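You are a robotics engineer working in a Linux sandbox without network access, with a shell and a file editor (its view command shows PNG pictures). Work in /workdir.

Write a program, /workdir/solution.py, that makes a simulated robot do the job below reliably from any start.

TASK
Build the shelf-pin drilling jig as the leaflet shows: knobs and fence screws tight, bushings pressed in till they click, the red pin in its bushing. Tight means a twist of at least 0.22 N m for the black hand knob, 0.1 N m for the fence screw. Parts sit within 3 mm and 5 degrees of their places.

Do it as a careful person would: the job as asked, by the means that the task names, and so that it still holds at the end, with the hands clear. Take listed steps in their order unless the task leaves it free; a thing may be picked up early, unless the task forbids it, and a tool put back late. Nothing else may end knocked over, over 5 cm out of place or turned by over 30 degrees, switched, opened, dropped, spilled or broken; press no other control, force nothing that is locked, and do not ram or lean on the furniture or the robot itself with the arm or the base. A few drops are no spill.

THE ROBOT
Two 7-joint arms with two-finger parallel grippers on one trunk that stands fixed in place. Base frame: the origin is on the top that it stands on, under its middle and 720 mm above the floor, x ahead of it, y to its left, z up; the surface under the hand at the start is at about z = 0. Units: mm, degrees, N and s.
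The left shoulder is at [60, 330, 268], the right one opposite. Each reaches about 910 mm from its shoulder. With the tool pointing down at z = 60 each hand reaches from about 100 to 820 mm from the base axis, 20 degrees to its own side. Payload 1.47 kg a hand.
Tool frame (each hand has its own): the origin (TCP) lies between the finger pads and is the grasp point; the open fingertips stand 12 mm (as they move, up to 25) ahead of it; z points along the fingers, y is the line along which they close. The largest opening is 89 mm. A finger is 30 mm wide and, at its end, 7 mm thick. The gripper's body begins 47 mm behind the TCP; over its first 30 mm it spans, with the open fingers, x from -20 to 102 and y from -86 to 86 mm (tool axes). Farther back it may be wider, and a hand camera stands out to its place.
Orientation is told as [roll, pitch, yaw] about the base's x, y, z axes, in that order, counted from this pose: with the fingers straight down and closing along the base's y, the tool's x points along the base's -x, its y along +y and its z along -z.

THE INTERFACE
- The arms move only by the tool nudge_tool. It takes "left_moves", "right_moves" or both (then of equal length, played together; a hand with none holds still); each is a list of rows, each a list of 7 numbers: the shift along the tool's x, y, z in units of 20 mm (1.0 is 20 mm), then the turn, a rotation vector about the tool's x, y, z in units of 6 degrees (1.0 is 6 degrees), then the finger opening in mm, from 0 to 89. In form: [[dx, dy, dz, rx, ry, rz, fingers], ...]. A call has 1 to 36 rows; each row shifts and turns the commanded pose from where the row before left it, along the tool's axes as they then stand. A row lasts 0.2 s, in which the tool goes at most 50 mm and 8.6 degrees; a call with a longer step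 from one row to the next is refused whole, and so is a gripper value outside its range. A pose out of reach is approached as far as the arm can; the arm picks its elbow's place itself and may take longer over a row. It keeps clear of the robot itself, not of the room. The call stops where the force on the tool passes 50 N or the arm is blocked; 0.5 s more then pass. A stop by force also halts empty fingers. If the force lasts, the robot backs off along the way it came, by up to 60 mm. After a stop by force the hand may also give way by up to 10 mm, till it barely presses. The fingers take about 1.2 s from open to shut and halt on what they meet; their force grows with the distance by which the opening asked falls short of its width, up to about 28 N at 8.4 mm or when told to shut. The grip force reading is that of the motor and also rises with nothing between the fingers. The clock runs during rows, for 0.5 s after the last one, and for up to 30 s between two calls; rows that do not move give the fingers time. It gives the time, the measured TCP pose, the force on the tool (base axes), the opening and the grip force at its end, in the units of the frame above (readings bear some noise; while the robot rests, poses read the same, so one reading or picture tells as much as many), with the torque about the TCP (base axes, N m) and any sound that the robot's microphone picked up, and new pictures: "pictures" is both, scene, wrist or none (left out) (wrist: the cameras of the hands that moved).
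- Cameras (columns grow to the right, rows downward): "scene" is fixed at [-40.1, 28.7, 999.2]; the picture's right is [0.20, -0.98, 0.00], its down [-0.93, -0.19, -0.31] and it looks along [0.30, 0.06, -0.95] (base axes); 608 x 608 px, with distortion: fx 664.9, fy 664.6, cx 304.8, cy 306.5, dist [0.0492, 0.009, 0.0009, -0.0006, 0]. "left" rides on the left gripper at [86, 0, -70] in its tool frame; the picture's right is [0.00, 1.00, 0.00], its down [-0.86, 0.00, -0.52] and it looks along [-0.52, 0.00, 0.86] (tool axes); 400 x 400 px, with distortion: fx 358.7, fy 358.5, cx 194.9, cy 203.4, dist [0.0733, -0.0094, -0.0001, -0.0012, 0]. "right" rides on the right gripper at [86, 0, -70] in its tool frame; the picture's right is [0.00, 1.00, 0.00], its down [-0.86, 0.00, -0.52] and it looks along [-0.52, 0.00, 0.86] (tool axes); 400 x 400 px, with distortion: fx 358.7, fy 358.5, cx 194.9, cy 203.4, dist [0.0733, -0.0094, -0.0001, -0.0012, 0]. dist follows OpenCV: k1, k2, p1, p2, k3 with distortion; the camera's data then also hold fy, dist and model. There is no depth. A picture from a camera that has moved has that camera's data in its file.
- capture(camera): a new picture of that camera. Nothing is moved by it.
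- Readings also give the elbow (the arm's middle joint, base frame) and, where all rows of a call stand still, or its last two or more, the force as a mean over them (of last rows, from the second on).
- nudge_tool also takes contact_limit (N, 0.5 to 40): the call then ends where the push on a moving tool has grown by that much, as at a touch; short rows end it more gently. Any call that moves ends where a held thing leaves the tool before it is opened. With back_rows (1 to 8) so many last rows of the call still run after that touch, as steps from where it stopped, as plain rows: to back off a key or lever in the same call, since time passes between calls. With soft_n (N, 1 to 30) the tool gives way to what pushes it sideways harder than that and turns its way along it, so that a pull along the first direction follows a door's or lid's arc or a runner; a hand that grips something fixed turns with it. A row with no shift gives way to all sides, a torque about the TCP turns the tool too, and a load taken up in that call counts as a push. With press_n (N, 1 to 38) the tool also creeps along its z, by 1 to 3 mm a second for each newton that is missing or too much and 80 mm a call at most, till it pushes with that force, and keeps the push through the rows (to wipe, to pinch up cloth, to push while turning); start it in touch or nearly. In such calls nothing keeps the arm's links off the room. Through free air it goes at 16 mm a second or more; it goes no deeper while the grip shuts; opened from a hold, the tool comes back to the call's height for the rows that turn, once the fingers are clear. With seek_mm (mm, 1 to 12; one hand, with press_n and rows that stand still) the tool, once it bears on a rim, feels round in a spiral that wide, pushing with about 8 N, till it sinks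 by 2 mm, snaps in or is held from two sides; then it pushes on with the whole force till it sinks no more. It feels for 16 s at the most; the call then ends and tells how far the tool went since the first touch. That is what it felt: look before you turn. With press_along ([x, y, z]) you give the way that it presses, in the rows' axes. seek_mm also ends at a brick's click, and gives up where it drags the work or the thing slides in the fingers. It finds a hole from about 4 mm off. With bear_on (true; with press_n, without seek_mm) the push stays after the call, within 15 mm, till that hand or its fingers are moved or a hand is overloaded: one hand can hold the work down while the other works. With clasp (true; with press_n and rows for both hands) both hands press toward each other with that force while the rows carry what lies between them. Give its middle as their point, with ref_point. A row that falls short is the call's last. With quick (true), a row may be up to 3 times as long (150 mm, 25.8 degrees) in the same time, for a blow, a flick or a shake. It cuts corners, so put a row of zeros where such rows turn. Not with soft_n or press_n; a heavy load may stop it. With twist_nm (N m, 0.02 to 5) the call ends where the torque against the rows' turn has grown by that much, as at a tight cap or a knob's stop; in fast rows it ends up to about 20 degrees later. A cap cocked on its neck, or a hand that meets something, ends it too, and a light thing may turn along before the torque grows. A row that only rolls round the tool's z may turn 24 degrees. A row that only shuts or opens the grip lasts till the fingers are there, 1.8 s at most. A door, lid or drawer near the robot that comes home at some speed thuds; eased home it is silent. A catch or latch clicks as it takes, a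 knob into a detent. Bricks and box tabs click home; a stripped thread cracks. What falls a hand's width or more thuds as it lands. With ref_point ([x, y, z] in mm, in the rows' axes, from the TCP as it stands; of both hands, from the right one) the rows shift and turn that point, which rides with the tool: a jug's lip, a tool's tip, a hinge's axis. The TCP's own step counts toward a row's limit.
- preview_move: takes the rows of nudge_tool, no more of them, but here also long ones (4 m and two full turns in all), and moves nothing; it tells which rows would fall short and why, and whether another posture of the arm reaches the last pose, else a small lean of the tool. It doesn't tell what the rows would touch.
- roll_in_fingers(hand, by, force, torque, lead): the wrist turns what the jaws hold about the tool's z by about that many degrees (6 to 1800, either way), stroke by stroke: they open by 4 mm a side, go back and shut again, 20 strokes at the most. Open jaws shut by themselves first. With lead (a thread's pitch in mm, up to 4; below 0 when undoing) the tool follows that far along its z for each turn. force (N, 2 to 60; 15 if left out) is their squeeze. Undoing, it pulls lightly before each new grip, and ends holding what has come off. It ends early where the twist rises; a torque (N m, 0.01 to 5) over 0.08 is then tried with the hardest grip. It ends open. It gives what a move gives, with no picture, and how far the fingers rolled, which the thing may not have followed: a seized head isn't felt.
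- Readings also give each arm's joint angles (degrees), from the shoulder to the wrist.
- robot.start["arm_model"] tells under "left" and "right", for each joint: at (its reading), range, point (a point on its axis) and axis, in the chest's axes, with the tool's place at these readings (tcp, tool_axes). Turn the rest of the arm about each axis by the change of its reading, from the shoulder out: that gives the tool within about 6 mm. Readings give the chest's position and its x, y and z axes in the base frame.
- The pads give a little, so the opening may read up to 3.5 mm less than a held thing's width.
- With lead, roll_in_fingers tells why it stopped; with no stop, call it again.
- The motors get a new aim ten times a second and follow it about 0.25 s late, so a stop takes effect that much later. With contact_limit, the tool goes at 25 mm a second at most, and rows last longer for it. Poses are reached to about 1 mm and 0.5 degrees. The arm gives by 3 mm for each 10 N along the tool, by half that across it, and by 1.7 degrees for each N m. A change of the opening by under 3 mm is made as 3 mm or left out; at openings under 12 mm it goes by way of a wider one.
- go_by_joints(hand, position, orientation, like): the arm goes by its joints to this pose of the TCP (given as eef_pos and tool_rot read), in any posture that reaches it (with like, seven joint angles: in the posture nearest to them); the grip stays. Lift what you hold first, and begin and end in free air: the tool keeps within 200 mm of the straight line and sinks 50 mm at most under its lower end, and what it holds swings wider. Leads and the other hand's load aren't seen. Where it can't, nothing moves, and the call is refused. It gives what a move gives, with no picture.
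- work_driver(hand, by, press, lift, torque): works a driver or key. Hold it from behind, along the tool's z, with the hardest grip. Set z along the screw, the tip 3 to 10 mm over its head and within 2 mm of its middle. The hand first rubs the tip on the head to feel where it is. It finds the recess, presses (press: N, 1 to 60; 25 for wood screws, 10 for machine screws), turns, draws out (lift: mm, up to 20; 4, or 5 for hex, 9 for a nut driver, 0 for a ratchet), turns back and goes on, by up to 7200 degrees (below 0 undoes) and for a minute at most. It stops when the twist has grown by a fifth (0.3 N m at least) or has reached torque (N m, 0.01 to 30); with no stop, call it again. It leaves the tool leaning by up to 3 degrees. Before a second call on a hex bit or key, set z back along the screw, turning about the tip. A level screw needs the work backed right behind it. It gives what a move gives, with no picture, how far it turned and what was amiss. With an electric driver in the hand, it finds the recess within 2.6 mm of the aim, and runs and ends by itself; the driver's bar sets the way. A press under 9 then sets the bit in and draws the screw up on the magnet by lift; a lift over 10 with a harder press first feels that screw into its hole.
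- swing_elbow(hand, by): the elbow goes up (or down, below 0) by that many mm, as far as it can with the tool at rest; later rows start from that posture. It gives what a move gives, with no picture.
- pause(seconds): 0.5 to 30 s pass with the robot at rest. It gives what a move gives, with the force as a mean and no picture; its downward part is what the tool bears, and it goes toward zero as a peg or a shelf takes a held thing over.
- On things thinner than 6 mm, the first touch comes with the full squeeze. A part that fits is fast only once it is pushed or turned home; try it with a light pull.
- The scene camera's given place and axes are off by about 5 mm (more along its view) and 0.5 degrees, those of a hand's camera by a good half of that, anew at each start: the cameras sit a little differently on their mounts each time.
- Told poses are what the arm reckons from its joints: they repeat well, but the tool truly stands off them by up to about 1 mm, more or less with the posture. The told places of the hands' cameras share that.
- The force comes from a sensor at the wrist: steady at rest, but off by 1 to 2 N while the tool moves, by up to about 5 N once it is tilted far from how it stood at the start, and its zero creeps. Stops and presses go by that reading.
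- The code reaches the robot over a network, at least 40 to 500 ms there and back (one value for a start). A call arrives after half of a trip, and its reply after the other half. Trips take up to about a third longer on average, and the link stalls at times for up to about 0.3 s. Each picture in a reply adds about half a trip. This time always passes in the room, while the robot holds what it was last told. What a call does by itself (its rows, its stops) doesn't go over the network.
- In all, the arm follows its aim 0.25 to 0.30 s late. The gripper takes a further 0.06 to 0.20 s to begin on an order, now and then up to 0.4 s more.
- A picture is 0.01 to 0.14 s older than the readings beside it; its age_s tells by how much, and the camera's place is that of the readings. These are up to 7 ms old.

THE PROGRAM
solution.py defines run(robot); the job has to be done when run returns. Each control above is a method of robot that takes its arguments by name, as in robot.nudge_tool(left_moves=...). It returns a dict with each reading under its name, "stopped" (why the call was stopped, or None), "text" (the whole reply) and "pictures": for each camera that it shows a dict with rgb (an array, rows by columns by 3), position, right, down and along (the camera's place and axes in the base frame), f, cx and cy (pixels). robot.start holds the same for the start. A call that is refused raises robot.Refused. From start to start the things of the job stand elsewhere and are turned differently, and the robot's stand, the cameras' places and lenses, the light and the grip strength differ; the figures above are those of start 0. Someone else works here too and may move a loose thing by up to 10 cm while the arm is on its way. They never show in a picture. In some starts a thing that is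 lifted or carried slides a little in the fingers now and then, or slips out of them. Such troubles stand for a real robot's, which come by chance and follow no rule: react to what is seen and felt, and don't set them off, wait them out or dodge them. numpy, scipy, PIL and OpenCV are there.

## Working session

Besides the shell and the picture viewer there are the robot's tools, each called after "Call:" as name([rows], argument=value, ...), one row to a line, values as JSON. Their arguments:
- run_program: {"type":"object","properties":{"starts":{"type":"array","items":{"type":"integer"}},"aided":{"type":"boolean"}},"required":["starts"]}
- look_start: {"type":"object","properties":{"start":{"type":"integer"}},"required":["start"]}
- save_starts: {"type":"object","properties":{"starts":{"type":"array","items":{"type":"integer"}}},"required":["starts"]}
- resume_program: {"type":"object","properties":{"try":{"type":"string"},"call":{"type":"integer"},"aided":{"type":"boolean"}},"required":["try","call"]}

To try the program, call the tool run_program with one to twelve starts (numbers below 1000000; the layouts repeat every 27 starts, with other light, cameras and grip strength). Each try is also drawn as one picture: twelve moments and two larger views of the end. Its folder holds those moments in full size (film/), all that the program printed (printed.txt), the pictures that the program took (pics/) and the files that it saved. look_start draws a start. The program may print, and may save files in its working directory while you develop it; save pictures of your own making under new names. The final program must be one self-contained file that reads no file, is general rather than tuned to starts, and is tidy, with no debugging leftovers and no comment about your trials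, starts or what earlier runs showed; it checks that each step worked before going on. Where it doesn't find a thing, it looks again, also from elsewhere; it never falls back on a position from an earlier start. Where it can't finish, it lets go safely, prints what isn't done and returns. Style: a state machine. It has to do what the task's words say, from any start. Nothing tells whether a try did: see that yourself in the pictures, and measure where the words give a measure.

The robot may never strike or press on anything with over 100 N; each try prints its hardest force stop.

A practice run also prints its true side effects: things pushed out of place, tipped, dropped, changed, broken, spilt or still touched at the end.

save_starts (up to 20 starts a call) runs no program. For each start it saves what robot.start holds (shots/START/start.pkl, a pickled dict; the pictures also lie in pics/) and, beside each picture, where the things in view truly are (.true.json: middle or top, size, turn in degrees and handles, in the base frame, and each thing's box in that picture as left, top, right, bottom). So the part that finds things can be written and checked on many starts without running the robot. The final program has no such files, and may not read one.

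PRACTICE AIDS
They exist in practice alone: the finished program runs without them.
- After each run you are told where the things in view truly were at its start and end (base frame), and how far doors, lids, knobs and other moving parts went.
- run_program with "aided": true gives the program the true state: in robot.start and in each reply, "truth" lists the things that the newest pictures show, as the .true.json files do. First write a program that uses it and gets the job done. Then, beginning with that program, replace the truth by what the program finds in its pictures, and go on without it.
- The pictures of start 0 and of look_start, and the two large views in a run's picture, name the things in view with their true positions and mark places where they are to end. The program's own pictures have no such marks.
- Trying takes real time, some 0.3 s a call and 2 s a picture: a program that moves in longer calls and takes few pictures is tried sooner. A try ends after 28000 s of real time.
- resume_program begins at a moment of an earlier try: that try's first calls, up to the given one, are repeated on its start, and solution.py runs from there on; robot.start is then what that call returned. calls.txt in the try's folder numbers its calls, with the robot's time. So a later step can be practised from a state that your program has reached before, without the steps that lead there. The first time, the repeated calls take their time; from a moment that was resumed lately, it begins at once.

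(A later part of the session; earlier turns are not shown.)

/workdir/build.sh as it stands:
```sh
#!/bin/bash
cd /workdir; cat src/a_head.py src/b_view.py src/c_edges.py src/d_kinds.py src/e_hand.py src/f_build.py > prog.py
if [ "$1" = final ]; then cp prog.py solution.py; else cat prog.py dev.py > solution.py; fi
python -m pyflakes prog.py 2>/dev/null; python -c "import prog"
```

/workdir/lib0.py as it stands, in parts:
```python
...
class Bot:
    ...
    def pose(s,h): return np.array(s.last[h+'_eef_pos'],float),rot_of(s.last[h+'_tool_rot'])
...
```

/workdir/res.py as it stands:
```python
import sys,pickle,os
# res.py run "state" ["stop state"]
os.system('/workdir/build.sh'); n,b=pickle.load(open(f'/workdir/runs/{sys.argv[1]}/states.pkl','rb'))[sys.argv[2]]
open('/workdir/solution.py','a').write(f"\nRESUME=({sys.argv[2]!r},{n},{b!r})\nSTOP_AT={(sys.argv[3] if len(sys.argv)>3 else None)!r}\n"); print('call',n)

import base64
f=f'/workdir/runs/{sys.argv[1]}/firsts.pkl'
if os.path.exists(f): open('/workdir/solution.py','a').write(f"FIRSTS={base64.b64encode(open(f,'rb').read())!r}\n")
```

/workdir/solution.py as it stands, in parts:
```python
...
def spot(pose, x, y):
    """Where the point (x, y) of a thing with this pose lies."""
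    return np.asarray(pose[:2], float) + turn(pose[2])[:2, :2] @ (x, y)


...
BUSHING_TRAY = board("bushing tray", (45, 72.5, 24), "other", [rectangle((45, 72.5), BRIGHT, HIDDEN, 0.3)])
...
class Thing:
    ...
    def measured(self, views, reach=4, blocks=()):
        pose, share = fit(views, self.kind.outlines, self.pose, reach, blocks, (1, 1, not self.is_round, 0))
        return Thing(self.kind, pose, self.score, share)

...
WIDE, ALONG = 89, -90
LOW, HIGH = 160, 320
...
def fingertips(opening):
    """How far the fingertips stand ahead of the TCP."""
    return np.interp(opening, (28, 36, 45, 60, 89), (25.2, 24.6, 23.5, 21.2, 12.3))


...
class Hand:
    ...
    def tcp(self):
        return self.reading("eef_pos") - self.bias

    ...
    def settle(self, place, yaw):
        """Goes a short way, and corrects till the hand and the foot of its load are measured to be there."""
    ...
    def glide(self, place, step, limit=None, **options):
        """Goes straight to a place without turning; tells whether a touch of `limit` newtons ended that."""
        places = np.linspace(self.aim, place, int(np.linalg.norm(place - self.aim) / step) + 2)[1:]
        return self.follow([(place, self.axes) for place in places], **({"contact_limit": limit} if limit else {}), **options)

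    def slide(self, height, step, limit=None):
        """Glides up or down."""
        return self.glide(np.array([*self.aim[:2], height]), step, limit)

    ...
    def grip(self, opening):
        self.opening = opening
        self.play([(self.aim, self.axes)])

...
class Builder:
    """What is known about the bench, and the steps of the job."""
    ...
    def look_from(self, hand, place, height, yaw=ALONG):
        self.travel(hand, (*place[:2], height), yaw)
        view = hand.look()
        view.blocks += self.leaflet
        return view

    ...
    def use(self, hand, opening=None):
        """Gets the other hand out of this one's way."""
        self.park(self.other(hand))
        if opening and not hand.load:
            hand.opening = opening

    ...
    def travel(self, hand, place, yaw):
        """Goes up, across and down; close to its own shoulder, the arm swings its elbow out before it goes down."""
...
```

```bash
cd /workdir && cat > x5.py <<'E'

_st0=Builder.states
def _xs(b):
    A=_st0(b)
    def probe():
        hand=b.left; tray=[t for t in b.things if t.kind is BUSHING_TRAY][0]
        b.use(hand,40)
        views=[b.look_from(hand,tray.pose,h) for h in (220,160)]
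        tray=tray.measured(views,4); print(np.round(tray.pose,1),tray.share)
        for label,opening,yaw,half in (('thick40',40,ALONG+90,20),('thick0',0,ALONG+90,0),('wide',0,ALONG,0)):
            hand.grip(opening); out=[]; half=hand.width/2 if half else 0
            edge=np.array([*spot(tray.pose,0,-72.5)]); y=tray.pose[2]+yaw-(180 if yaw==0 else 0)
            for depth in (3,6,8,10,13,17,21):
                z=24-depth+fingertips(hand.width); start=np.array([edge[0],edge[1]-half-(20 if label!='wide' else 24),z])
                if not out: b.travel(hand,start+(0,0,40),y)
                hand.settle(start,y)
                hit=hand.glide(start+(0,16,0),0.5,1.5)
                out.append(f'{depth}:{edge[1]-hand.tcp[1]-half:.1f}{"" if hit else "?"}')
                hand.glide(start,3)
            print(label,*out); hand.slide(LOW,20)
        raise SystemExit
    return {'fit spacer 1':probe}
Builder.states=_xs
E
python res.py 059_start293 "fit spacer 1"; cat x5.py >> solution.py
```

```text
call 68
```

```bash
cd /workdir; ls; cat x5.py; wc -l src/*.py
```

```text
build.sh
cal1.pkl
camlib.py
corpus.py
corpus1.pkl
cview.py
dbg.py
dev.py
drop.txt
drop2.txt
e1.py
e2.py
e3.py
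e4.py
e5.py
e6.py
ed.py
exp1.py
fr.sh
kin.py
last.sh
lg.sh
lib0.py
lib1.py
m1.png
m2.png
mont.py
montr.py
pic.sh
pics
prog.py
put.txt
rec.sh
res.py
runs
shots
solution.py
src
src_bak_0210
src_bak_0940
src_bak_1200
start0
survey.py
t1.py
t10.py
t11.py
t12.py
t13.py
t14.py
t15.py
t16.py
t2.py
t20.py
t21.py
t22.py
t23.py
t24.py
t25.py
t26.py
t27.py
t28.py
t29.py
t3.py
t30.py
t31.py
t32.py
t33.py
t34.py
t35.py
t36.py
t37.py
t38.py
t39.py
t4.py
t40.py
t41.py
t42.py
t43.py
t5.py
t6.py
t7.py
t8.py
t9.py
tr.sh
vis.py
x1.py
x2.py
x3.py
x4.py
x5.py

_st0=Builder.states
def _xs(b):
    A=_st0(b)
    def probe():
        hand=b.left; tray=[t for t in b.things if t.kind is BUSHING_TRAY][0]
        b.use(hand,40)
        views=[b.look_from(hand,tray.pose,h) for h in (220,160)]
        tray=tray.measured(views,4); print(np.round(tray.pose,1),tray.share)
        for label,opening,yaw,half in (('thick40',40,ALONG+90,20),('thick0',0,ALONG+90,0),('wide',0,ALONG,0)):
            hand.grip(opening); out=[]; half=hand.width/2 if half else 0
            edge=np.array([*spot(tray.pose,0,-72.5)]); y=tray.pose[2]+yaw-(180 if yaw==0 else 0)
            for depth in (3,6,8,10,13,17,21):
                z=24-depth+fingertips(hand.width); start=np.array([edge[0],edge[1]-half-(20 if label!='wide' else 24),z])
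                if not out: b.travel(hand,start+(0,0,40),y)
                hand.settle(start,y)
                hit=hand.glide(start+(0,16,0),0.5,1.5)
                out.append(f'{depth}:{edge[1]-hand.tcp[1]-half:.1f}{"" if hit else "?"}')
                hand.glide(start,3)
            print(label,*out); hand.slide(LOW,20)
        raise SystemExit
    return {'fit spacer 1':probe}
Builder.states=_xs
   115 src/a_head.py
   235 src/b_view.py
   109 src/c_edges.py
   183 src/d_kinds.py
   250 src/e_hand.py
  1021 src/f_build.py
  1913 total
```

```bash
cd /workdir; cat src/a_head.py src/b_view.py
```

```text
"""Builds the shelf-pin drilling jig with two arms, their wrist cameras and their sense of touch.

Lengths are in mm, angles in degrees. A pose is (x, y, heading, height of the top). A thing's own y
runs along its length; on the jig, x points from the guide bar to the fence and y to the pin's end.
"""
from collections import namedtuple
from contextlib import suppress
from copy import copy
from functools import cached_property, partial
from operator import itemgetter

import cv2
import numpy as np
from scipy.ndimage import gaussian_filter1d, maximum_filter
from scipy.optimize import minimize
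from scipy.spatial.transform import Rotation

# The measures of the kit, on the jig and on the trays.
BAR_X, FENCE_X = -22, 25
STUD_YS, SCREW_YS, BUSHING_YS = (-125, 125), (70, -70), (-80, -48, -16, 16, 48, 80)
BASE_TOP, STUD_TOP, SPACER_TOP, BAR_TOP, WASHER_TOP, KNOB_TOP = 18, 74, 38, 56, 58, 80.5
BUSHING_TOP, PIN_TOP, FENCE_TOP, LOOSE_SCREW_TOP, SCREW_TOP = 65, 82, 34, 44, 38.3
PEGS, PEG_RADIUS, PEG_TOP = [(-26, 30), (-26, -30)], 7, 30
STAND_SIZE, STAND_TOP, DRIVER_TOP, PANEL_TOP, PANEL_FOOT = (35, 52, 70), 70, 226, 29.4, 93.7
LEAFLET_HALF, LEAFLET_LENGTH, LEAFLET_LEAN = 210, 300, 26
LOBE, THREAD_PITCH, KNOB_TWIST = 360 / 7, 1.25, 0.34


class Trouble(Exception):
    """A step did not work."""


class OutOfReach(Trouble):
    """An arm fell short of its aim."""


def turn(angle, axis="z"):
    return Rotation.from_euler(axis, angle, degrees=True).as_matrix()


def spot(pose, x, y):
    """Where the point (x, y) of a thing with this pose lies."""
    return np.asarray(pose[:2], float) + turn(pose[2])[:2, :2] @ (x, y)


def apart(one, other):
    """The level distance between two places or poses."""
    return np.hypot(one[0] - other[0], one[1] - other[1])


def bearing(start, end):
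    return np.degrees(np.arctan2(end[1] - start[1], end[0] - start[0]))


def wrap(angle, period):
    return (angle + period / 2) % period - period / 2


def ramp(value, low, high):
    return np.clip((value - low) / (high - low), 0, 1)


def robust_solve(matrix, values, prior, scale):
    """Least squares that ignores outliers; gives the solution and what it leaves unexplained."""
    weights = np.ones(len(values))
    for width in (4 * scale, 2 * scale, scale, scale, scale):
        weighted = matrix.T * weights
        solution = np.linalg.solve(weighted @ matrix + np.diag(prior), weighted @ values)
        rest = values - matrix @ solution
        weights = 1 / (1 + (rest / width) ** 2) ** 2
    return solution, rest


# ---------------------------------------------------------------- the space that things take up

Block = namedtuple("Block", "origin axes low high")


def box(pose, size):
    """The block of a thing with this half width, half length and height."""
    return Block(np.array([pose[0], pose[1], pose[3]]), turn(pose[2]), -np.array(size), np.array([*size[:2], 0]))


def post(place, top, radius, height):
    """Blocks that make up an upright cylinder."""
    count = 3 if radius < 20 else 6
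    size = radius * np.sin(np.pi / 2 / count), radius * np.cos(np.pi / 2 / count)
    return [box((*place[:2], heading, top), (*np.multiply(size, 1 + 0.7 / count ** 2), height))
            for heading in range(0, 180, 180 // count)]


def swollen(blocks, margin):
    return [block._replace(low=block.low - margin, high=block.high + margin) for block in blocks]


def corners(block, height):
    """The corners of the block's part above this height."""
    points = block.origin + np.stack(np.meshgrid(*zip(block.low, block.high)), -1).reshape(-1, 3) @ block.axes.T
    return points + np.maximum(0, height - points[:, 2:]) * block.axes[:, 2] / block.axes[2, 2]


def lattice(low, high, step):
    """Points that fill the box between two corners."""
    lines = [np.linspace(a, b, int(abs(b - a) / step) + 2) for a, b in zip(low, high)]
    return np.stack(np.meshgrid(*lines), -1).reshape(-1, 3)


def clearance(points, blocks):
    """The least distance from the points to the blocks, below zero where they reach in."""
    least = np.inf
    for origin, axes, low, high in blocks:
        local = (points - origin) @ axes
        out = np.maximum(low - local, local - high)
        least = min(least, (np.linalg.norm(np.maximum(out, 0), axis=1) + np.minimum(out.max(1), 0)).min())
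    return least
# ---------------------------------------------------------------- pictures

class View:
    """A wrist picture with the camera's pose, the tool's pose and what stands in front of the lens."""

    def __init__(self, picture, correction, tcp, tool, blocks):
        self.picture, self.tcp, self.tool, self.blocks = picture, tcp, tool, list(blocks)
        self.rgb = np.asarray(picture["rgb"], np.float32) / 255
        self.linear = self.rgb ** 2.2
        self.remount(correction)

    def remount(self, correction):
        """Shifts and turns the told camera pose, in the camera's own axes."""
        told = camera_axes(self.picture)
        self.eye = np.array(self.picture["position"], float) + told @ correction[:3]
        self.axes = told @ Rotation.from_rotvec(correction[3:]).as_matrix()

    def pixels(self, points):
        lens = self.picture
        ahead = (points - self.eye) @ self.axes
        x, y = (np.clip(ahead[..., k] / np.maximum(ahead[..., 2], 1), -1.5, 1.5) for k in (0, 1))
        k1, k2, p1, p2, k3 = lens.get("dist", [0] * 5)
        r2 = x * x + y * y
        radial = 1 + r2 * (k1 + r2 * (k2 + r2 * k3))
        u = lens["f"] * (x * radial + 2 * p1 * x * y + p2 * (r2 + 2 * x * x)) + lens["cx"]
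        v = lens.get("fy", lens["f"]) * (y * radial + p1 * (r2 + 2 * y * y) + 2 * p2 * x * y) + lens["cy"]
        return u.astype(np.float32), v.astype(np.float32)

    def sample(self, image, points):
        """The image's values at a two-dimensional array of points in space."""
        return cv2.remap(image, *self.pixels(points), cv2.INTER_CUBIC, borderMode=cv2.BORDER_REPLICATE)

    def frames(self, u, v):
        rows, columns = self.rgb.shape[:2]
        return (u > 4) & (v > 4) & (u < columns - 5) & (v < rows - 5)

    def sees(self, points, blocks=()):
        """Which points lie in the picture with nothing known in front of them."""
        clear = self.frames(*self.pixels(points))
        for origin, axes, low, high in (*self.blocks, *blocks):
            start, ray = (self.eye - origin) @ axes, (points - self.eye) @ axes + 1e-9
            first, second = (low - start) / ray, (high - start) / ray
            enter, leave = np.minimum(first, second).max(-1), np.maximum(first, second).min(-1)
            clear &= ~((enter < leave) & (enter > 0) & (enter < 0.98))
        return clear

    @cached_property
    def colours(self):
        """For each pixel, how much it looks like each of the colours of the job."""
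        red, green, blue = cv2.split(cv2.GaussianBlur(self.rgb, (0, 0), 0.7))

        def lead(one, other):
            return (one - other) / (one + other + 0.04)

        is_blue = ramp(lead(blue, green), 0.06, 0.14) * ramp(lead(blue, red), 0.15, 0.3)
        is_table = ramp(lead(green, red), 0.03, 0.08) * ramp(lead(green, blue), -0.08, -0.02)
        is_red = ramp(lead(red, green), 0.15, 0.26)
        is_wood = ramp(lead(red, blue), 0.05, 0.12) * (1 - is_table)
        other = (1 - is_table) * (1 - is_blue) * (1 - is_red)
        is_grey = other * (1 - is_wood)
        warmth = lead(red, blue) - np.average(lead(red, blue), weights=is_table + 1e-6)
        is_steel = other * ramp(warmth, 0.16, 0.09) * ramp(green, 0.12, 0.22)
        is_brass = ramp(warmth, 0.38, 0.46) * (1 - is_red)
        return {"table": is_table, "not table": 1 - is_table, "blue": is_blue, "red": is_red, "other": other,
                "wood": is_wood * (1 - is_red), "grey": is_grey, "steel": is_steel, "red or steel": is_red + is_steel,
                "brass": is_brass, "dark or brass": is_grey * ramp(green, 0.6, 0.45) + is_brass,
                "orange": ramp(lead(red, blue), 0.33, 0.45) * ramp(lead(red, green), 0.1, 0.16),
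                "ruddy": ramp(lead(red, green), 0.125, 0.19), "light": np.log(red + green + 0.1)}

    def since(self, earlier, darker):
        """This view with its colours blanked out wherever it is neither lighter nor darker than one from the same place."""
        rays = np.array([(x, y, 1) for x in (-0.4, 0.4) for y in (-0.4, 0.4)]) @ self.axes.T
        marks = self.eye + rays * (BASE_TOP / 2 - self.eye[2]) / rays[:, 2:]
        warp = cv2.getPerspectiveTransform(*(np.stack(view.pixels(marks), -1) for view in (earlier, self)))
        aligned = cv2.warpPerspective(earlier.rgb, warp, self.rgb.shape[1::-1], borderMode=cv2.BORDER_REPLICATE)
        old, new = (np.log(cv2.GaussianBlur(rgb, (0, 0), 0.7) + 0.05) for rgb in (aligned, self.rgb))
        new, near = new - np.median(new - old), np.ones((5, 5))
        is_new = ramp(np.maximum(darker * (cv2.erode(old, near) - new), new - cv2.dilate(old, near)).max(2), 0.04, 0.12)
        changes = copy(self)
        changes.colours = {name: colour * is_new for name, colour in self.colours.items()}
        return changes


def camera_axes(picture):
    axes = np.array([picture["right"], picture["down"], picture["along"]], float).T
    return Rotation.from_matrix(axes).as_matrix()


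# ---------------------------------------------------------------- finding things by their colours

class Chart:
    """Views laid onto one level plane, in which shapes are looked for; blocks that rise above it are left blank."""

    def __init__(self, views, centre, half, height, step, blocks=()):
        half = np.broadcast_to(half, 2)
        self.xs, self.ys = (centre[k] + np.arange(-half[k], half[k] + step / 2, step) for k in (0, 1))
        self.points = np.stack(np.broadcast_arrays(self.xs[:, None], self.ys, float(height)), -1)
        self.step, self.views, self.maps = step, views, {}
        self.pixels, self.seen = [view.pixels(self.points) for view in views], []
        for view, pixels in zip(views, self.pixels):
            solids = [corners(block, height) for block in (*view.blocks, *blocks) if corners(block, 0)[:, 2].max() > height]
            self.seen.append(view.frames(*pixels) * (1 - self.silhouette(view.eye, solids)))
        self.count = sum(self.seen)

    def colour(self, name):
        """One map of this colour for each view, blank where the view sees nothing."""
        if name not in self.maps:
            self.maps[name] = [seen * cv2.remap(view.colours[name], *pixels, cv2.INTER_CUBIC)
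                               for view, pixels, seen in zip(self.views, self.pixels, self.seen)]
        return self.maps[name]

    def grid(self, radius, heading=0):
        """The x and y, in axes of this heading, of the cells round a point."""
        ruler = np.arange(-(radius // self.step), radius // self.step + 1) * self.step
        return np.einsum("ji,jkl->ikl", turn(heading)[:2, :2], np.meshgrid(ruler, ruler, indexing="ij"))

    def mean(self, name, shape, share=0.6):
        """A colour's mean over the shape laid at each point; NaN where too little of it is seen."""
        kernel = shape.astype(np.float32) / shape.sum()
        total, count, seen = (cv2.filter2D(image, -1, kernel, borderType=cv2.BORDER_CONSTANT)
                              for image in (sum(self.colour(name)), self.count, np.sign(self.count)))
        return np.where(seen > share, total / np.maximum(count, 1e-3), np.nan)

    def ring(self, name, inner, outer, share=0.6):
        distance = np.hypot(*self.grid(outer))
        return self.mean(name, (distance >= inner) & (distance <= outer), share)

    def silhouette(self, eye, solids):
        """The cells that convex solids, each given by points, hide from this eye."""
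        cells = np.zeros(self.points.shape[:2], np.float32)
        for points in solids:
            rays = points - eye
            spots = eye[:2] + rays[:, :2] * (self.points[0, 0, 2] - eye[2]) / rays[:, 2:].clip(max=-10) - self.points[0, 0, :2]
            hull = cv2.convexHull(np.round(16 * spots[:, ::-1] / self.step).astype(np.int32))
            cv2.fillConvexPoly(cells, hull, 1, cv2.LINE_8, 4)
        return cells

    def contrast(self, name, inner, outer):
        """How much more of a colour shows on the solids that `inner` gives for an eye than on the rest of the outer."""
        sums = np.zeros((2, 2))
        for view, seen, colour in zip(self.views, self.seen, self.colour(name)):
            sums += [(np.vdot(cells, colour), np.vdot(cells, seen))
                     for cells in (self.silhouette(view.eye, inner(view.eye)), self.silhouette(view.eye, outer))]
        inside, rim = sums[0], sums[1] - sums[0]
        return inside[0] / (inside[1] + 20) - (rim[0] + 20) / (rim[1] + 20)

    def peaks(self, scores, floor, spacing, half, headings=(0,)):
        """The poses near the middle at which the scores, one for each heading, peak, and those scores."""
        scores = np.nan_to_num(scores, nan=-1)
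        score, middle = scores.max(0), (self.xs.mean(), self.ys.mean())
        rows, columns = np.nonzero((score == maximum_filter(score, int(2 * spacing / self.step) | 1)) & (score > floor))
        found = []
        for row, column in sorted(zip(rows, columns), key=lambda cell: -score[cell]):
            x, y, top = self.points[row, column]
            if np.all(np.abs(np.subtract((x, y), middle)) <= half) and all(apart((x, y), o) > spacing for o, _ in found):
                found.append(((x, y, headings[scores[:, row, column].argmax()], top), min(1, score[row, column])))
        return found


def find_board(size, colour, views, centre, half, top):
    """Poses at which a rectangle of this colour lies by itself, best first."""
    chart = Chart(views, centre, np.add(half, size[1] + 20), top, 3)
    headings, scores = np.arange(-45, 46, 3), []
    for heading in headings:
        across, along = (abs(ruler) - extent for ruler, extent in zip(chart.grid(np.hypot(*size[:2]) + 20, heading), size))
        inside, rim = (across < 0) & (along < 0), (np.maximum(across, along) > -8)
        beside = np.minimum(1, chart.mean(colour, (across > 1) & (across < 14) & (along < 0), 0.3))
        beyond = np.nan_to_num(chart.mean(colour, (along > 1) & (along < 14) & (across < 0), 0.2), nan=0.5)
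        body = np.minimum(chart.mean(colour, inside), chart.mean(colour, inside & rim, 0.4))
        scores.append(body * (1 - beside) ** 1.5 * (1 - 0.4 * beyond))
    return chart.peaks(scores, 0.25, 25, half, headings)[:5]


def find_round(score, views, centre, half, top):
    """Poses at which the top of a round thing shows, best first."""
    chart = Chart(views, centre, np.add(half, 35), top, 1)
    return chart.peaks([score(chart)], 0.35, 12, half)[:12]


def find_driver(views, centre, half, top):
    """Poses at which a cross lies on top of an upright orange body."""
    chart, *lower = (Chart(views, centre, np.add(half, 35), top - depth, 1.5) for depth in (0, 30, 60))
    contrast = chart.ring("light", 9, 15) - chart.ring("light", 0, 4.5)
    cross = 0.9 * ramp(contrast, 0.0, 0.15) + 0.1 * ramp(contrast, 0.15, 1)
    body = ramp(sum(level.ring("orange", 10, 20, 0.3) for level in lower), 0.3, 0.9)
    face = chart.ring("wood", 9, 17) + chart.ring("red", 9, 17)
    free = ramp(chart.ring("table", 28, 34, 0.3) + chart.ring("grey", 28, 34, 0.3), 0.0, 0.3)
    return [((x, y, heading, top), score) for (x, y, _, _), score in chart.peaks([cross * body * face * free], 0.3, 12, half)[:3]
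            for heading in range(-60, 61, 12)]


def find_leaflet(views, centre, half):
    """The block of the leaflet, which leans back from the line where it meets the table."""
    chart = Chart(views, centre, np.add(half, (90, LEAFLET_HALF + 40)), 0, 4)
    headings, scores = np.arange(-30, 31, 3), []
    for heading in headings:
        back, along = chart.grid(LEAFLET_HALF + 40, heading)
        beyond = abs(along) - LEAFLET_HALF
        paper = np.min([chart.mean("other", (back > 0) & (back < 60) & (abs(along - middle) < 70), 0.3)
                        for middle in (-140, 0, 140)], 0)
        before = chart.mean("table", (back < 0) & (back > -10) & (beyond < 0), 0.4)
        beside = chart.mean("table", (back > 0) & (back < 20) & (beyond > 0) & (beyond < 30), 0.2)
        scores.append(paper ** 2 * before * (1 + np.nan_to_num(beside, nan=0.5)) / 2)
    return [Block(np.array([x, y, 0]), turn(heading) @ turn(LEAFLET_LEAN, "y"),
                  np.array([0, -LEAFLET_HALF - 8, -40]), np.array([250, LEAFLET_HALF + 8, LEAFLET_LENGTH]))
            for (x, y, heading, _), _ in chart.peaks(scores, 0.2, 40, half, headings)[:1]]


def spacer_score(chart):
    hole = ramp(chart.ring("light", 6, 12) - chart.ring("light", 0, 3), 0.0, 0.3)
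    return chart.ring("blue", 6, 13) * (1 - chart.ring("blue", 22, 30, 0.3)) * (0.5 + 0.5 * hole)


def washer_score(chart):
    return chart.ring("grey", 6, 10) * (1 - chart.ring("grey", 14, 18, 0.3))


def knob_score(chart):
    brass = chart.ring("light", 4.5, 7)
    star = ramp(brass - chart.ring("light", 9, 13), 0.08, 0.4) * ramp(chart.ring("grey", 9, 13), 0.1, 0.7)
    bore = ramp(brass - chart.ring("light", 0, 3), 0.1, 0.5)
    return star * bore * ramp(chart.ring("table", 20, 30, 0.3), 0.1, 0.3)


def bushing_score(chart):
    bore = ramp(chart.ring("light", 4.5, 8) - chart.ring("light", 0, 2.5), 0.05, 0.4)
    return chart.ring("grey", 4, 8) * (1 - chart.ring("grey", 11, 14, 0.3)) * bore


def pin_score(chart):
    return chart.ring("red", 5, 8.5) * (1 - chart.ring("red", 10.5, 13, 0.3)) * 1.3


def screw_score(chart):
    return chart.ring("grey", 0, 5) * (1 - chart.ring("grey", 6.5, 9, 0.3))
```

```bash
cd /workdir; cat src/c_edges.py src/d_kinds.py
```

```text
# ---------------------------------------------------------------- measuring things by their edges

# An outline lies in a thing's own axes, heights counted from its top. Its mix of red, green and blue
# falls along its normals. Where it faces the camera, the edge that shows lies lower by `drop`.
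Outline = namedtuple("Outline", "points normals mix drop")
BRIGHT, RED, BLUE, STEEL = (1, 0, 0), (1, -1.7, 0), (-0.5, -0.5, 1), (-0.7, 0, 1)
HIDDEN = np.nan


def circle(radius, mix, drop=0, centre=(0, 0, 0), tilt=0):
    """A round outline; with a radius below zero, that of a hole."""
    angles = np.linspace(0, 2 * np.pi, max(16, int(4 * abs(radius))), endpoint=False)
    normals = np.c_[np.cos(angles), np.sin(angles), 0 * angles]
    normals = Rotation.from_euler("y", tilt, degrees=True).apply(normals)
    return Outline(centre + radius * normals, normals, mix, drop)


def rectangle(size, mix, drop=0, shrink=0):
    points, normals = [], []
    for axis, sign in ((0, 1), (0, -1), (1, 1), (1, -1)):
        normal, half = sign * np.eye(3)[axis], size[1 - axis]
        for along in np.linspace(3 - half, half - 3, max(8, int(half / 2))):
            points.append(normal * (size[axis] - shrink) + along * np.eye(3)[1 - axis])
            normals.append(normal)
    return Outline(np.array(points), np.array(normals), mix, drop)


def panel_end(depth, way):
    """The upper (way 1) or the lower (way -1) end of the black panel on the driver's side."""
    points = [(x, 21, -depth) for x in range(-10, 11, 2)] + [(x, 21, -depth - way * z) for x in (-13, 13) for z in range(3, 16, 3)]
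    normals = [(0, way, 0)] * 11 + [(1, 0, 0)] * 5 + [(-1, 0, 0)] * 5
    return Outline(np.array(points, float), np.array(normals, float), BRIGHT, 0)


def edge_offsets(view, mix, points, normals, reach):
    """How far along each normal the mix falls most steeply; NaN where there is no clear edge."""
    steps = np.arange(-reach - 0.4, reach + 0.5, 0.2)
    lines = points[:, None] + steps[:, None] * normals[:, None]
    sideways = np.cross(normals, (0, 0, 0.5))[:, None]
    light = sum(view.sample(view.linear, lines + k * sideways) for k in (-1, 0, 1)) / 3
    fall = -gaussian_filter1d(light @ mix, 1.5, axis=1, order=1, mode="nearest") / 0.2
    rows, peak = np.arange(len(points)), fall[:, 2:-2].argmax(1) + 2
    before, most, after = (fall[rows, peak + k] for k in (-1, 0, 1))
    clear = (most >= np.maximum(before, after)) & (most > 0.05 * (light[rows, peak] @ np.abs(mix)) + 0.002)
    return np.where(clear, steps[peak] + 0.1 * (before - after) / np.minimum(before - 2 * most + after, -1e-9), np.nan)


def edge_equations(view, outlines, pose, reach, blocks):
    """One row for each edge point in sight: how the pose and the camera's mount move it, and its offset."""
    origin, rows = np.array([pose[0], pose[1], pose[3]]), [np.zeros((0, 11))]
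    coarse = max(1, np.linalg.norm(view.eye - origin) / 220)
    for points, normals, mix, drop in outlines:
        points, normals = origin + points @ turn(pose[2]).T, normals @ turn(pose[2]).T
        facing = ((view.eye - points) * normals).sum(1) > 0
        points[facing, 2] -= drop
        use = np.isfinite(points[:, 2])
        use[use] = view.sees(points[use], blocks)
        if use.any():
            points, normals = points[use], normals[use]
            rays = points - view.eye
            across = np.cross(np.cross(normals, (0, 0, 1)), rays)
            across /= (across * normals).sum(1, keepdims=True)
            rows.append(np.c_[across[:, :2], np.radians(np.cross(points - origin, across)[:, 2]), across[:, 2],
                              -across @ view.axes, -np.cross(rays, across) @ view.axes,
                              edge_offsets(view, np.array(mix, float), points, normals, reach * coarse)])
    return np.vstack(rows) / coarse


def fit(views, outlines, pose, reach=4, blocks=(), free=(1, 1, 0, 0)):
    """Moves the pose till the outlines lie on the edges; also gives the share that does.

    It may be free to move across the first view, along it, in its heading and in its height.
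    """
    pose, ways = np.array(pose, float), np.eye(4)
    ways[:2, :2] = views[0].tool[:2, 1::-1]
    for span in (reach, max(reach / 2, 1.5), 1.5, 1.0):
        rows = np.vstack([edge_equations(view, outlines, pose, span, blocks) for view in views])
        found = rows[np.isfinite(rows[:, -1])]
        if len(found) < 8:
            return pose, 0.0
        shift, rest = robust_solve(found[:, :4] @ (ways * free), found[:, -1], np.full(4, 0.05), span / 3)
        pose += ways @ shift
    return pose, np.sum(abs(rest) < 0.5) / len(rows)


def fit_held(view, outlines, pose, free):
    """Fits a held thing, which may have slid down in the fingers."""
    slides = (0, 4, 8) if free[3] else (0,)
    return max((fit([view], outlines, pose - (0, 0, 0, slide), 3, free=free) for slide in slides), key=itemgetter(1))


def fit_mount(views, things):
    """The correction of a camera's mount under which all views agree on where the things lie."""
    correction, poses = np.zeros(6), np.array([pose for _, pose in things], float)
    for span in (8, 6, 4, 2, 1.2, 1.2):
        rows = []
        for view in views:
            view.remount(correction)
            for k, (outlines, _) in enumerate(things):
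                own = edge_equations(view, outlines, poses[k], span, ())
                rows.append(np.c_[np.kron(np.eye(len(things))[k], own[:, :3]), own[:, 4:]])
        rows = np.vstack(rows)
        found = rows[np.isfinite(rows[:, -1])]
        shift, rest = robust_solve(found[:, :-1], found[:, -1], np.full(found.shape[1] - 1, 1e-3), span / 4)
        poses[:, :3] += shift[:-6].reshape(-1, 3)
        correction += shift[-6:]
    return correction, np.sum(abs(rest) < 0.5) / max(len(rows), 1)


# ---------------------------------------------------------------- the things of the job

# size: half width, half length and height. tops: the heights at which its top may be met.
# bite: how far below its top the fingertips take it.
Kind = namedtuple("Kind", "name size outlines search tops bite body", defaults=[None])
# A round part: its colour, its cylinders as (radius, depth of the upper end, of the lower end), the
# tilts at which it can lie, and how much of its top end is left free when it is picked up lying.
Body = namedtuple("Body", "colour cylinders tilts free")


def board(name, size, colour, outlines, bite=0):
    return Kind(name, size, outlines, partial(find_board, size, colour), (size[2],), bite)


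def disc(name, radius, score, outlines, tops, bite, body):
    return Kind(name, (radius, radius, body.cylinders[-1][2]), outlines, partial(find_round, score), tops, bite, body)


def holes(radius, ys, x=0, depth=0):
    return [circle(-radius, BRIGHT, centre=(x, y, -depth)) for y in ys]


BASE = board("base", (55, 146, BASE_TOP), "other",
             [rectangle((55, 146), BRIGHT, HIDDEN, 0.4), *holes(3.5, SCREW_YS, FENCE_X, 4)])
BASE_CLOSE_UP = [rectangle((55, 146), BRIGHT, 0, 0.4), *BASE.outlines[1:]]
BAR = board("guide bar", (18, 143, 18), "ruddy",
            [rectangle((18, 143), RED, 18, 0.1), *holes(6.2, BUSHING_YS), *holes(4.4, STUD_YS)], 14)
FENCE = board("fence", (10, 100, 20), "other", [rectangle((10, 100), BRIGHT, HIDDEN, 0.3), *holes(3.3, SCREW_YS)], 12)
BUSHING_TRAY = board("bushing tray", (45, 72.5, 24), "other", [rectangle((45, 72.5), BRIGHT, HIDDEN, 0.3)])
PARTS_TRAY = board("parts tray", (45, 72.5, 18), "other", [rectangle((45, 72.5), BRIGHT, HIDDEN, 0.3)])
SPACER = disc("spacer", 14, spacer_score, [circle(13.7, BLUE, HIDDEN, (0, 0, -0.8)), circle(-4.6, BLUE, 0, (0, 0, -0.8))],
              (20,), 14, Body("blue", [(14, 0, 20)], (90,), 11))
WASHER = disc("washer", 12, washer_score, [circle(11.7, STEEL, 0.3)], (20, PEG_TOP, 2), 5,
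              Body("steel", [(12, 0, 2)], (25, 50), 0))
LEANING_WASHER = WASHER._replace(name="leaning washer", outlines=[circle(11.7, STEEL, 0.3, tilt=29)], tops=(25.4,))
KNOB = disc("knob", 17, knob_score, [circle(7.6, BRIGHT), circle(-4.4, BRIGHT)], (22.5,), 13.5,
            Body("dark or brass", [(15.5, 0, 12), (9.5, 12, 22.5)], (53, 90, 180), 14.5))
BUSHING = disc("bushing", 9, bushing_score, [circle(8.6, STEEL, HIDDEN)], (33,), 6.5,
               Body("steel", [(9, 0, 9), (6, 9, 25)], (80, 180), 12))
PIN = disc("pin", 9, pin_score, [circle(9, RED, 13.5, (0, 0, -1.5))], (49,), 13,
           Body("red or steel", [(9, 0, 15), (2.5, 15, 47)], (90, 180), 19))
SCREW = disc("screw", 5.4, screw_score, [circle(5.3, STEEL, HIDDEN, (0, 0, -0.5))], (38,), 7,
             Body("steel", [(5.4, 0, 4), (3, 4, 34)], (84, 180), 11))
DRIVER = Kind("driver", (21, 21, 220), [panel_end(PANEL_TOP, 1), panel_end(PANEL_FOOT, -1)], find_driver, (DRIVER_TOP,), 49.5)
STAND_OUTLINES = [rectangle(STAND_SIZE, BRIGHT)]
UNIT_CIRCLE = circle(1, BRIGHT).points


class Thing:
    """A thing of some kind at some pose. Its colours fit by `score`, and this `share` of its edges shows.

    If it has fallen, its top leans towards its heading by `tilt`.
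    """

    def __init__(self, kind, pose, score=1.0, share=1.0, tilt=0):
        self.kind, self.pose, self.score, self.share, self.tilt = kind, np.array(pose, float), score, share, tilt

    @property
    def is_round(self):
        return self.kind.body is not None

    @property
    def axes(self):
        return turn(self.pose[2]) @ turn(self.tilt, "y")

    def point(self, depth):
        """The point of its axis at this depth below its top."""
        return self.pose[[0, 1, 3]] - depth * self.axes[:, 2]

    @property
    def middle(self):
        return self.point(self.kind.size[2] / 2)

    @property
    def blocks(self):
        x, y, height = self.kind.size
        if self.tilt:
            x, y, half = abs(turn(self.tilt, "y")) @ (x, y, height / 2)
            return [box((*self.middle[:2], self.pose[2], self.middle[2] + half), (x, y, 2 * half))]
        return post(self.pose, self.pose[3], x, height) if self.is_round else [box(self.pose, self.kind.size)]

    def solids(self, margin=0):
        """Points on the rims of each of its cylinders, swollen by the margin."""
        axes = self.axes
        return [np.vstack([self.pose[[0, 1, 3]] + ((radius + margin) * UNIT_CIRCLE - (0, 0, depth)) @ axes.T
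                           for depth in (upper - margin, lower + margin)])
                for radius, upper, lower in self.kind.body.cylinders]

    def brass_face(self, eye):
        """Points round that end of a knob's brass core which shows to this eye, if one does."""
        return [self.point(depth) + radius * UNIT_CIRCLE @ self.axes.T for radius, depth, way in ((7.6, 0, 1), (8.5, 22.5, -1))
                if way * (eye - self.point(depth)) @ self.axes[:, 2] > 0]

    def measured(self, views, reach=4, blocks=()):
        pose, share = fit(views, self.kind.outlines, self.pose, reach, blocks, (1, 1, not self.is_round, 0))
        return Thing(self.kind, pose, self.score, share)

    def shows_holes(self, views):
        """Whether a board's holes show where they should; its sides do not tell where it lies lengthwise."""
        pose, share = fit(views, self.kind.outlines[1:], self.pose, 2)
        return share > 0.35 and apart(pose, self.pose) < 2.5


def find(kind, views, centre, half, pegs=(), least=0.5, hints=(), tops=()):
    """The things of this kind that the views show round this place, best first."""
    guesses = [Thing(kind, *guess) for top in tops or kind.tops for guess in kind.search(views, centre, half, top)]
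    things = [guess.measured(views, reach) for guess in (*guesses, *hints) for reach in (2, 5)]
    if kind is WASHER:
        things += [leaning_washer(views, guess, peg) for guess in guesses for peg in pegs
                   if 8 < apart(guess.pose, peg) < 24]
    found = []
    for thing in sorted(things, key=lambda thing: -thing.share * thing.score):
        if thing.share > least and all(apart(thing.pose, other.pose) > 1.7 * kind.size[0] for other in found):
            found.append(thing)
    return found


def leaning_washer(views, washer, peg):
    """The washer, taken to lean with its high edge on this peg."""
    for reach in (5, 2):
        pose = (*washer.pose[:2], bearing(peg, washer.pose), *LEANING_WASHER.tops)
        washer = Thing(LEANING_WASHER, pose, washer.score).measured(views, reach)
    return washer


def fallen(kind, x, y, height, heading, tilt):
    """A thing with its middle at this place."""
    top = np.array([x, y, height]) + (turn(heading) @ turn(tilt, "y"))[:, 2] * kind.size[2] / 2
    return Thing(kind, (*top[:2], heading, top[2]), tilt=tilt)


def rest_height(kind, tilt):
    """How high a round part's middle is over what it rests on."""
    return -np.vstack(fallen(kind, 0, 0, 0, 0, tilt).solids())[:, 2].min()


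def fit_fallen(kind, views, place, floor, step, blocks):
    """The round part, upright or not, whose silhouettes best fit the views round this place on this floor."""
    middle = np.array([[*place[:2], floor + 10]])
    views = sorted(views, key=lambda view: (not view.sees(middle)[0], np.linalg.norm(view.eye - middle)))[:5]
    chart = Chart(views, place, kind.size[2] / 2 + 24, floor + rest_height(kind, kind.body.tilts[0]), step, blocks)

    def misfit(figures):
        thing = fallen(kind, *figures)
        inner, outer = ([points.clip((-np.inf, -np.inf, floor)) for points in thing.solids(margin)] for margin in (0, 3))
        brass = chart.contrast("brass", thing.brass_face, outer) if kind is KNOB else 0
        return -chart.contrast(kind.body.colour, lambda eye: inner, outer) - brass / 3

    def refined(figures, steps):
        moves = np.diag(steps)[np.nonzero(steps)[0]]
        best = minimize(lambda amounts: misfit(figures + amounts @ moves), np.zeros(len(moves)), method="Nelder-Mead",
                        options={"initial_simplex": np.eye(len(moves) + 1, len(moves), -1), "xatol": 0.05, "fatol": 0.003})
        return best.fun, figures + best.x @ moves

    guesses = [(*place[:2], top - kind.size[2] / 2, 0, 0) for top in kind.tops if 0 < top - floor < kind.size[2]]
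    for tilt in (0, *kind.body.tilts):
        choice = [(*place[:2], floor + rest_height(kind, tilt), heading, tilt) for heading in range(0, 180, 20)]
        heading = min(choice, key=misfit)[3]
        guesses += [(*choice[0][:3], heading + flip, tilt) for flip in ((0, 180) if tilt % 180 else (0,))]
    fits = [refined(np.array(guess), (4, 4, 0, 15 * (guess[4] % 180 > 0), 0)) for guess in guesses]
    fits += [refined(figures, (-2, -2, 0, -8, 0)) for _, figures in fits if figures[4] % 180]
    propped = [refined(figures, (1, 1, 2, 5, -10)) for _, figures in sorted(fits, key=itemgetter(0))[:3] if figures[4] % 180]
    fits += [(value + 0.05, figures) for value, figures in propped if figures[2] > floor + rest_height(kind, figures[4]) - 1.5]
    best = min(fits, key=itemgetter(0))
    thing = fallen(kind, *best[1])
    thing.score = -best[0]
    return thing


def find_fallen(kind, views, centre, half, floor_at, blocks):
    """The round parts of this kind, fallen or not, that show outside the blocks round this place, best first."""
    body, spots = kind.body, []
    span = np.hypot(kind.size[0], kind.size[2] / 2)
    filled = sum(2 * radius * (lower - upper + 4) for radius, upper, lower in body.cylinders) / (np.pi * span ** 2)
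    for floor in (0, BASE_TOP, BUSHING_TRAY.size[2]):
        chart = Chart(views, centre, np.add(half, 35), floor + rest_height(kind, body.tilts[0]), 2, blocks)
        around = np.nan_to_num(chart.ring(body.colour, span + 3, span + 9, 0.2))
        score = (chart.ring(body.colour, 0, span, 0.4) + chart.ring(body.colour, 0, span / 2, 0.3)) / 2 - around
        spots += [(value, pose, floor) for pose, value in chart.peaks([score], filled / 4, 12, half) if floor_at(pose) == floor]
    things = [fit_fallen(kind, views, pose, floor, 1, blocks) for _, pose, floor in sorted(spots, reverse=True)[:10]]
    return sorted((thing for thing in things if thing.score > 0.4), key=lambda thing: -thing.score)
```

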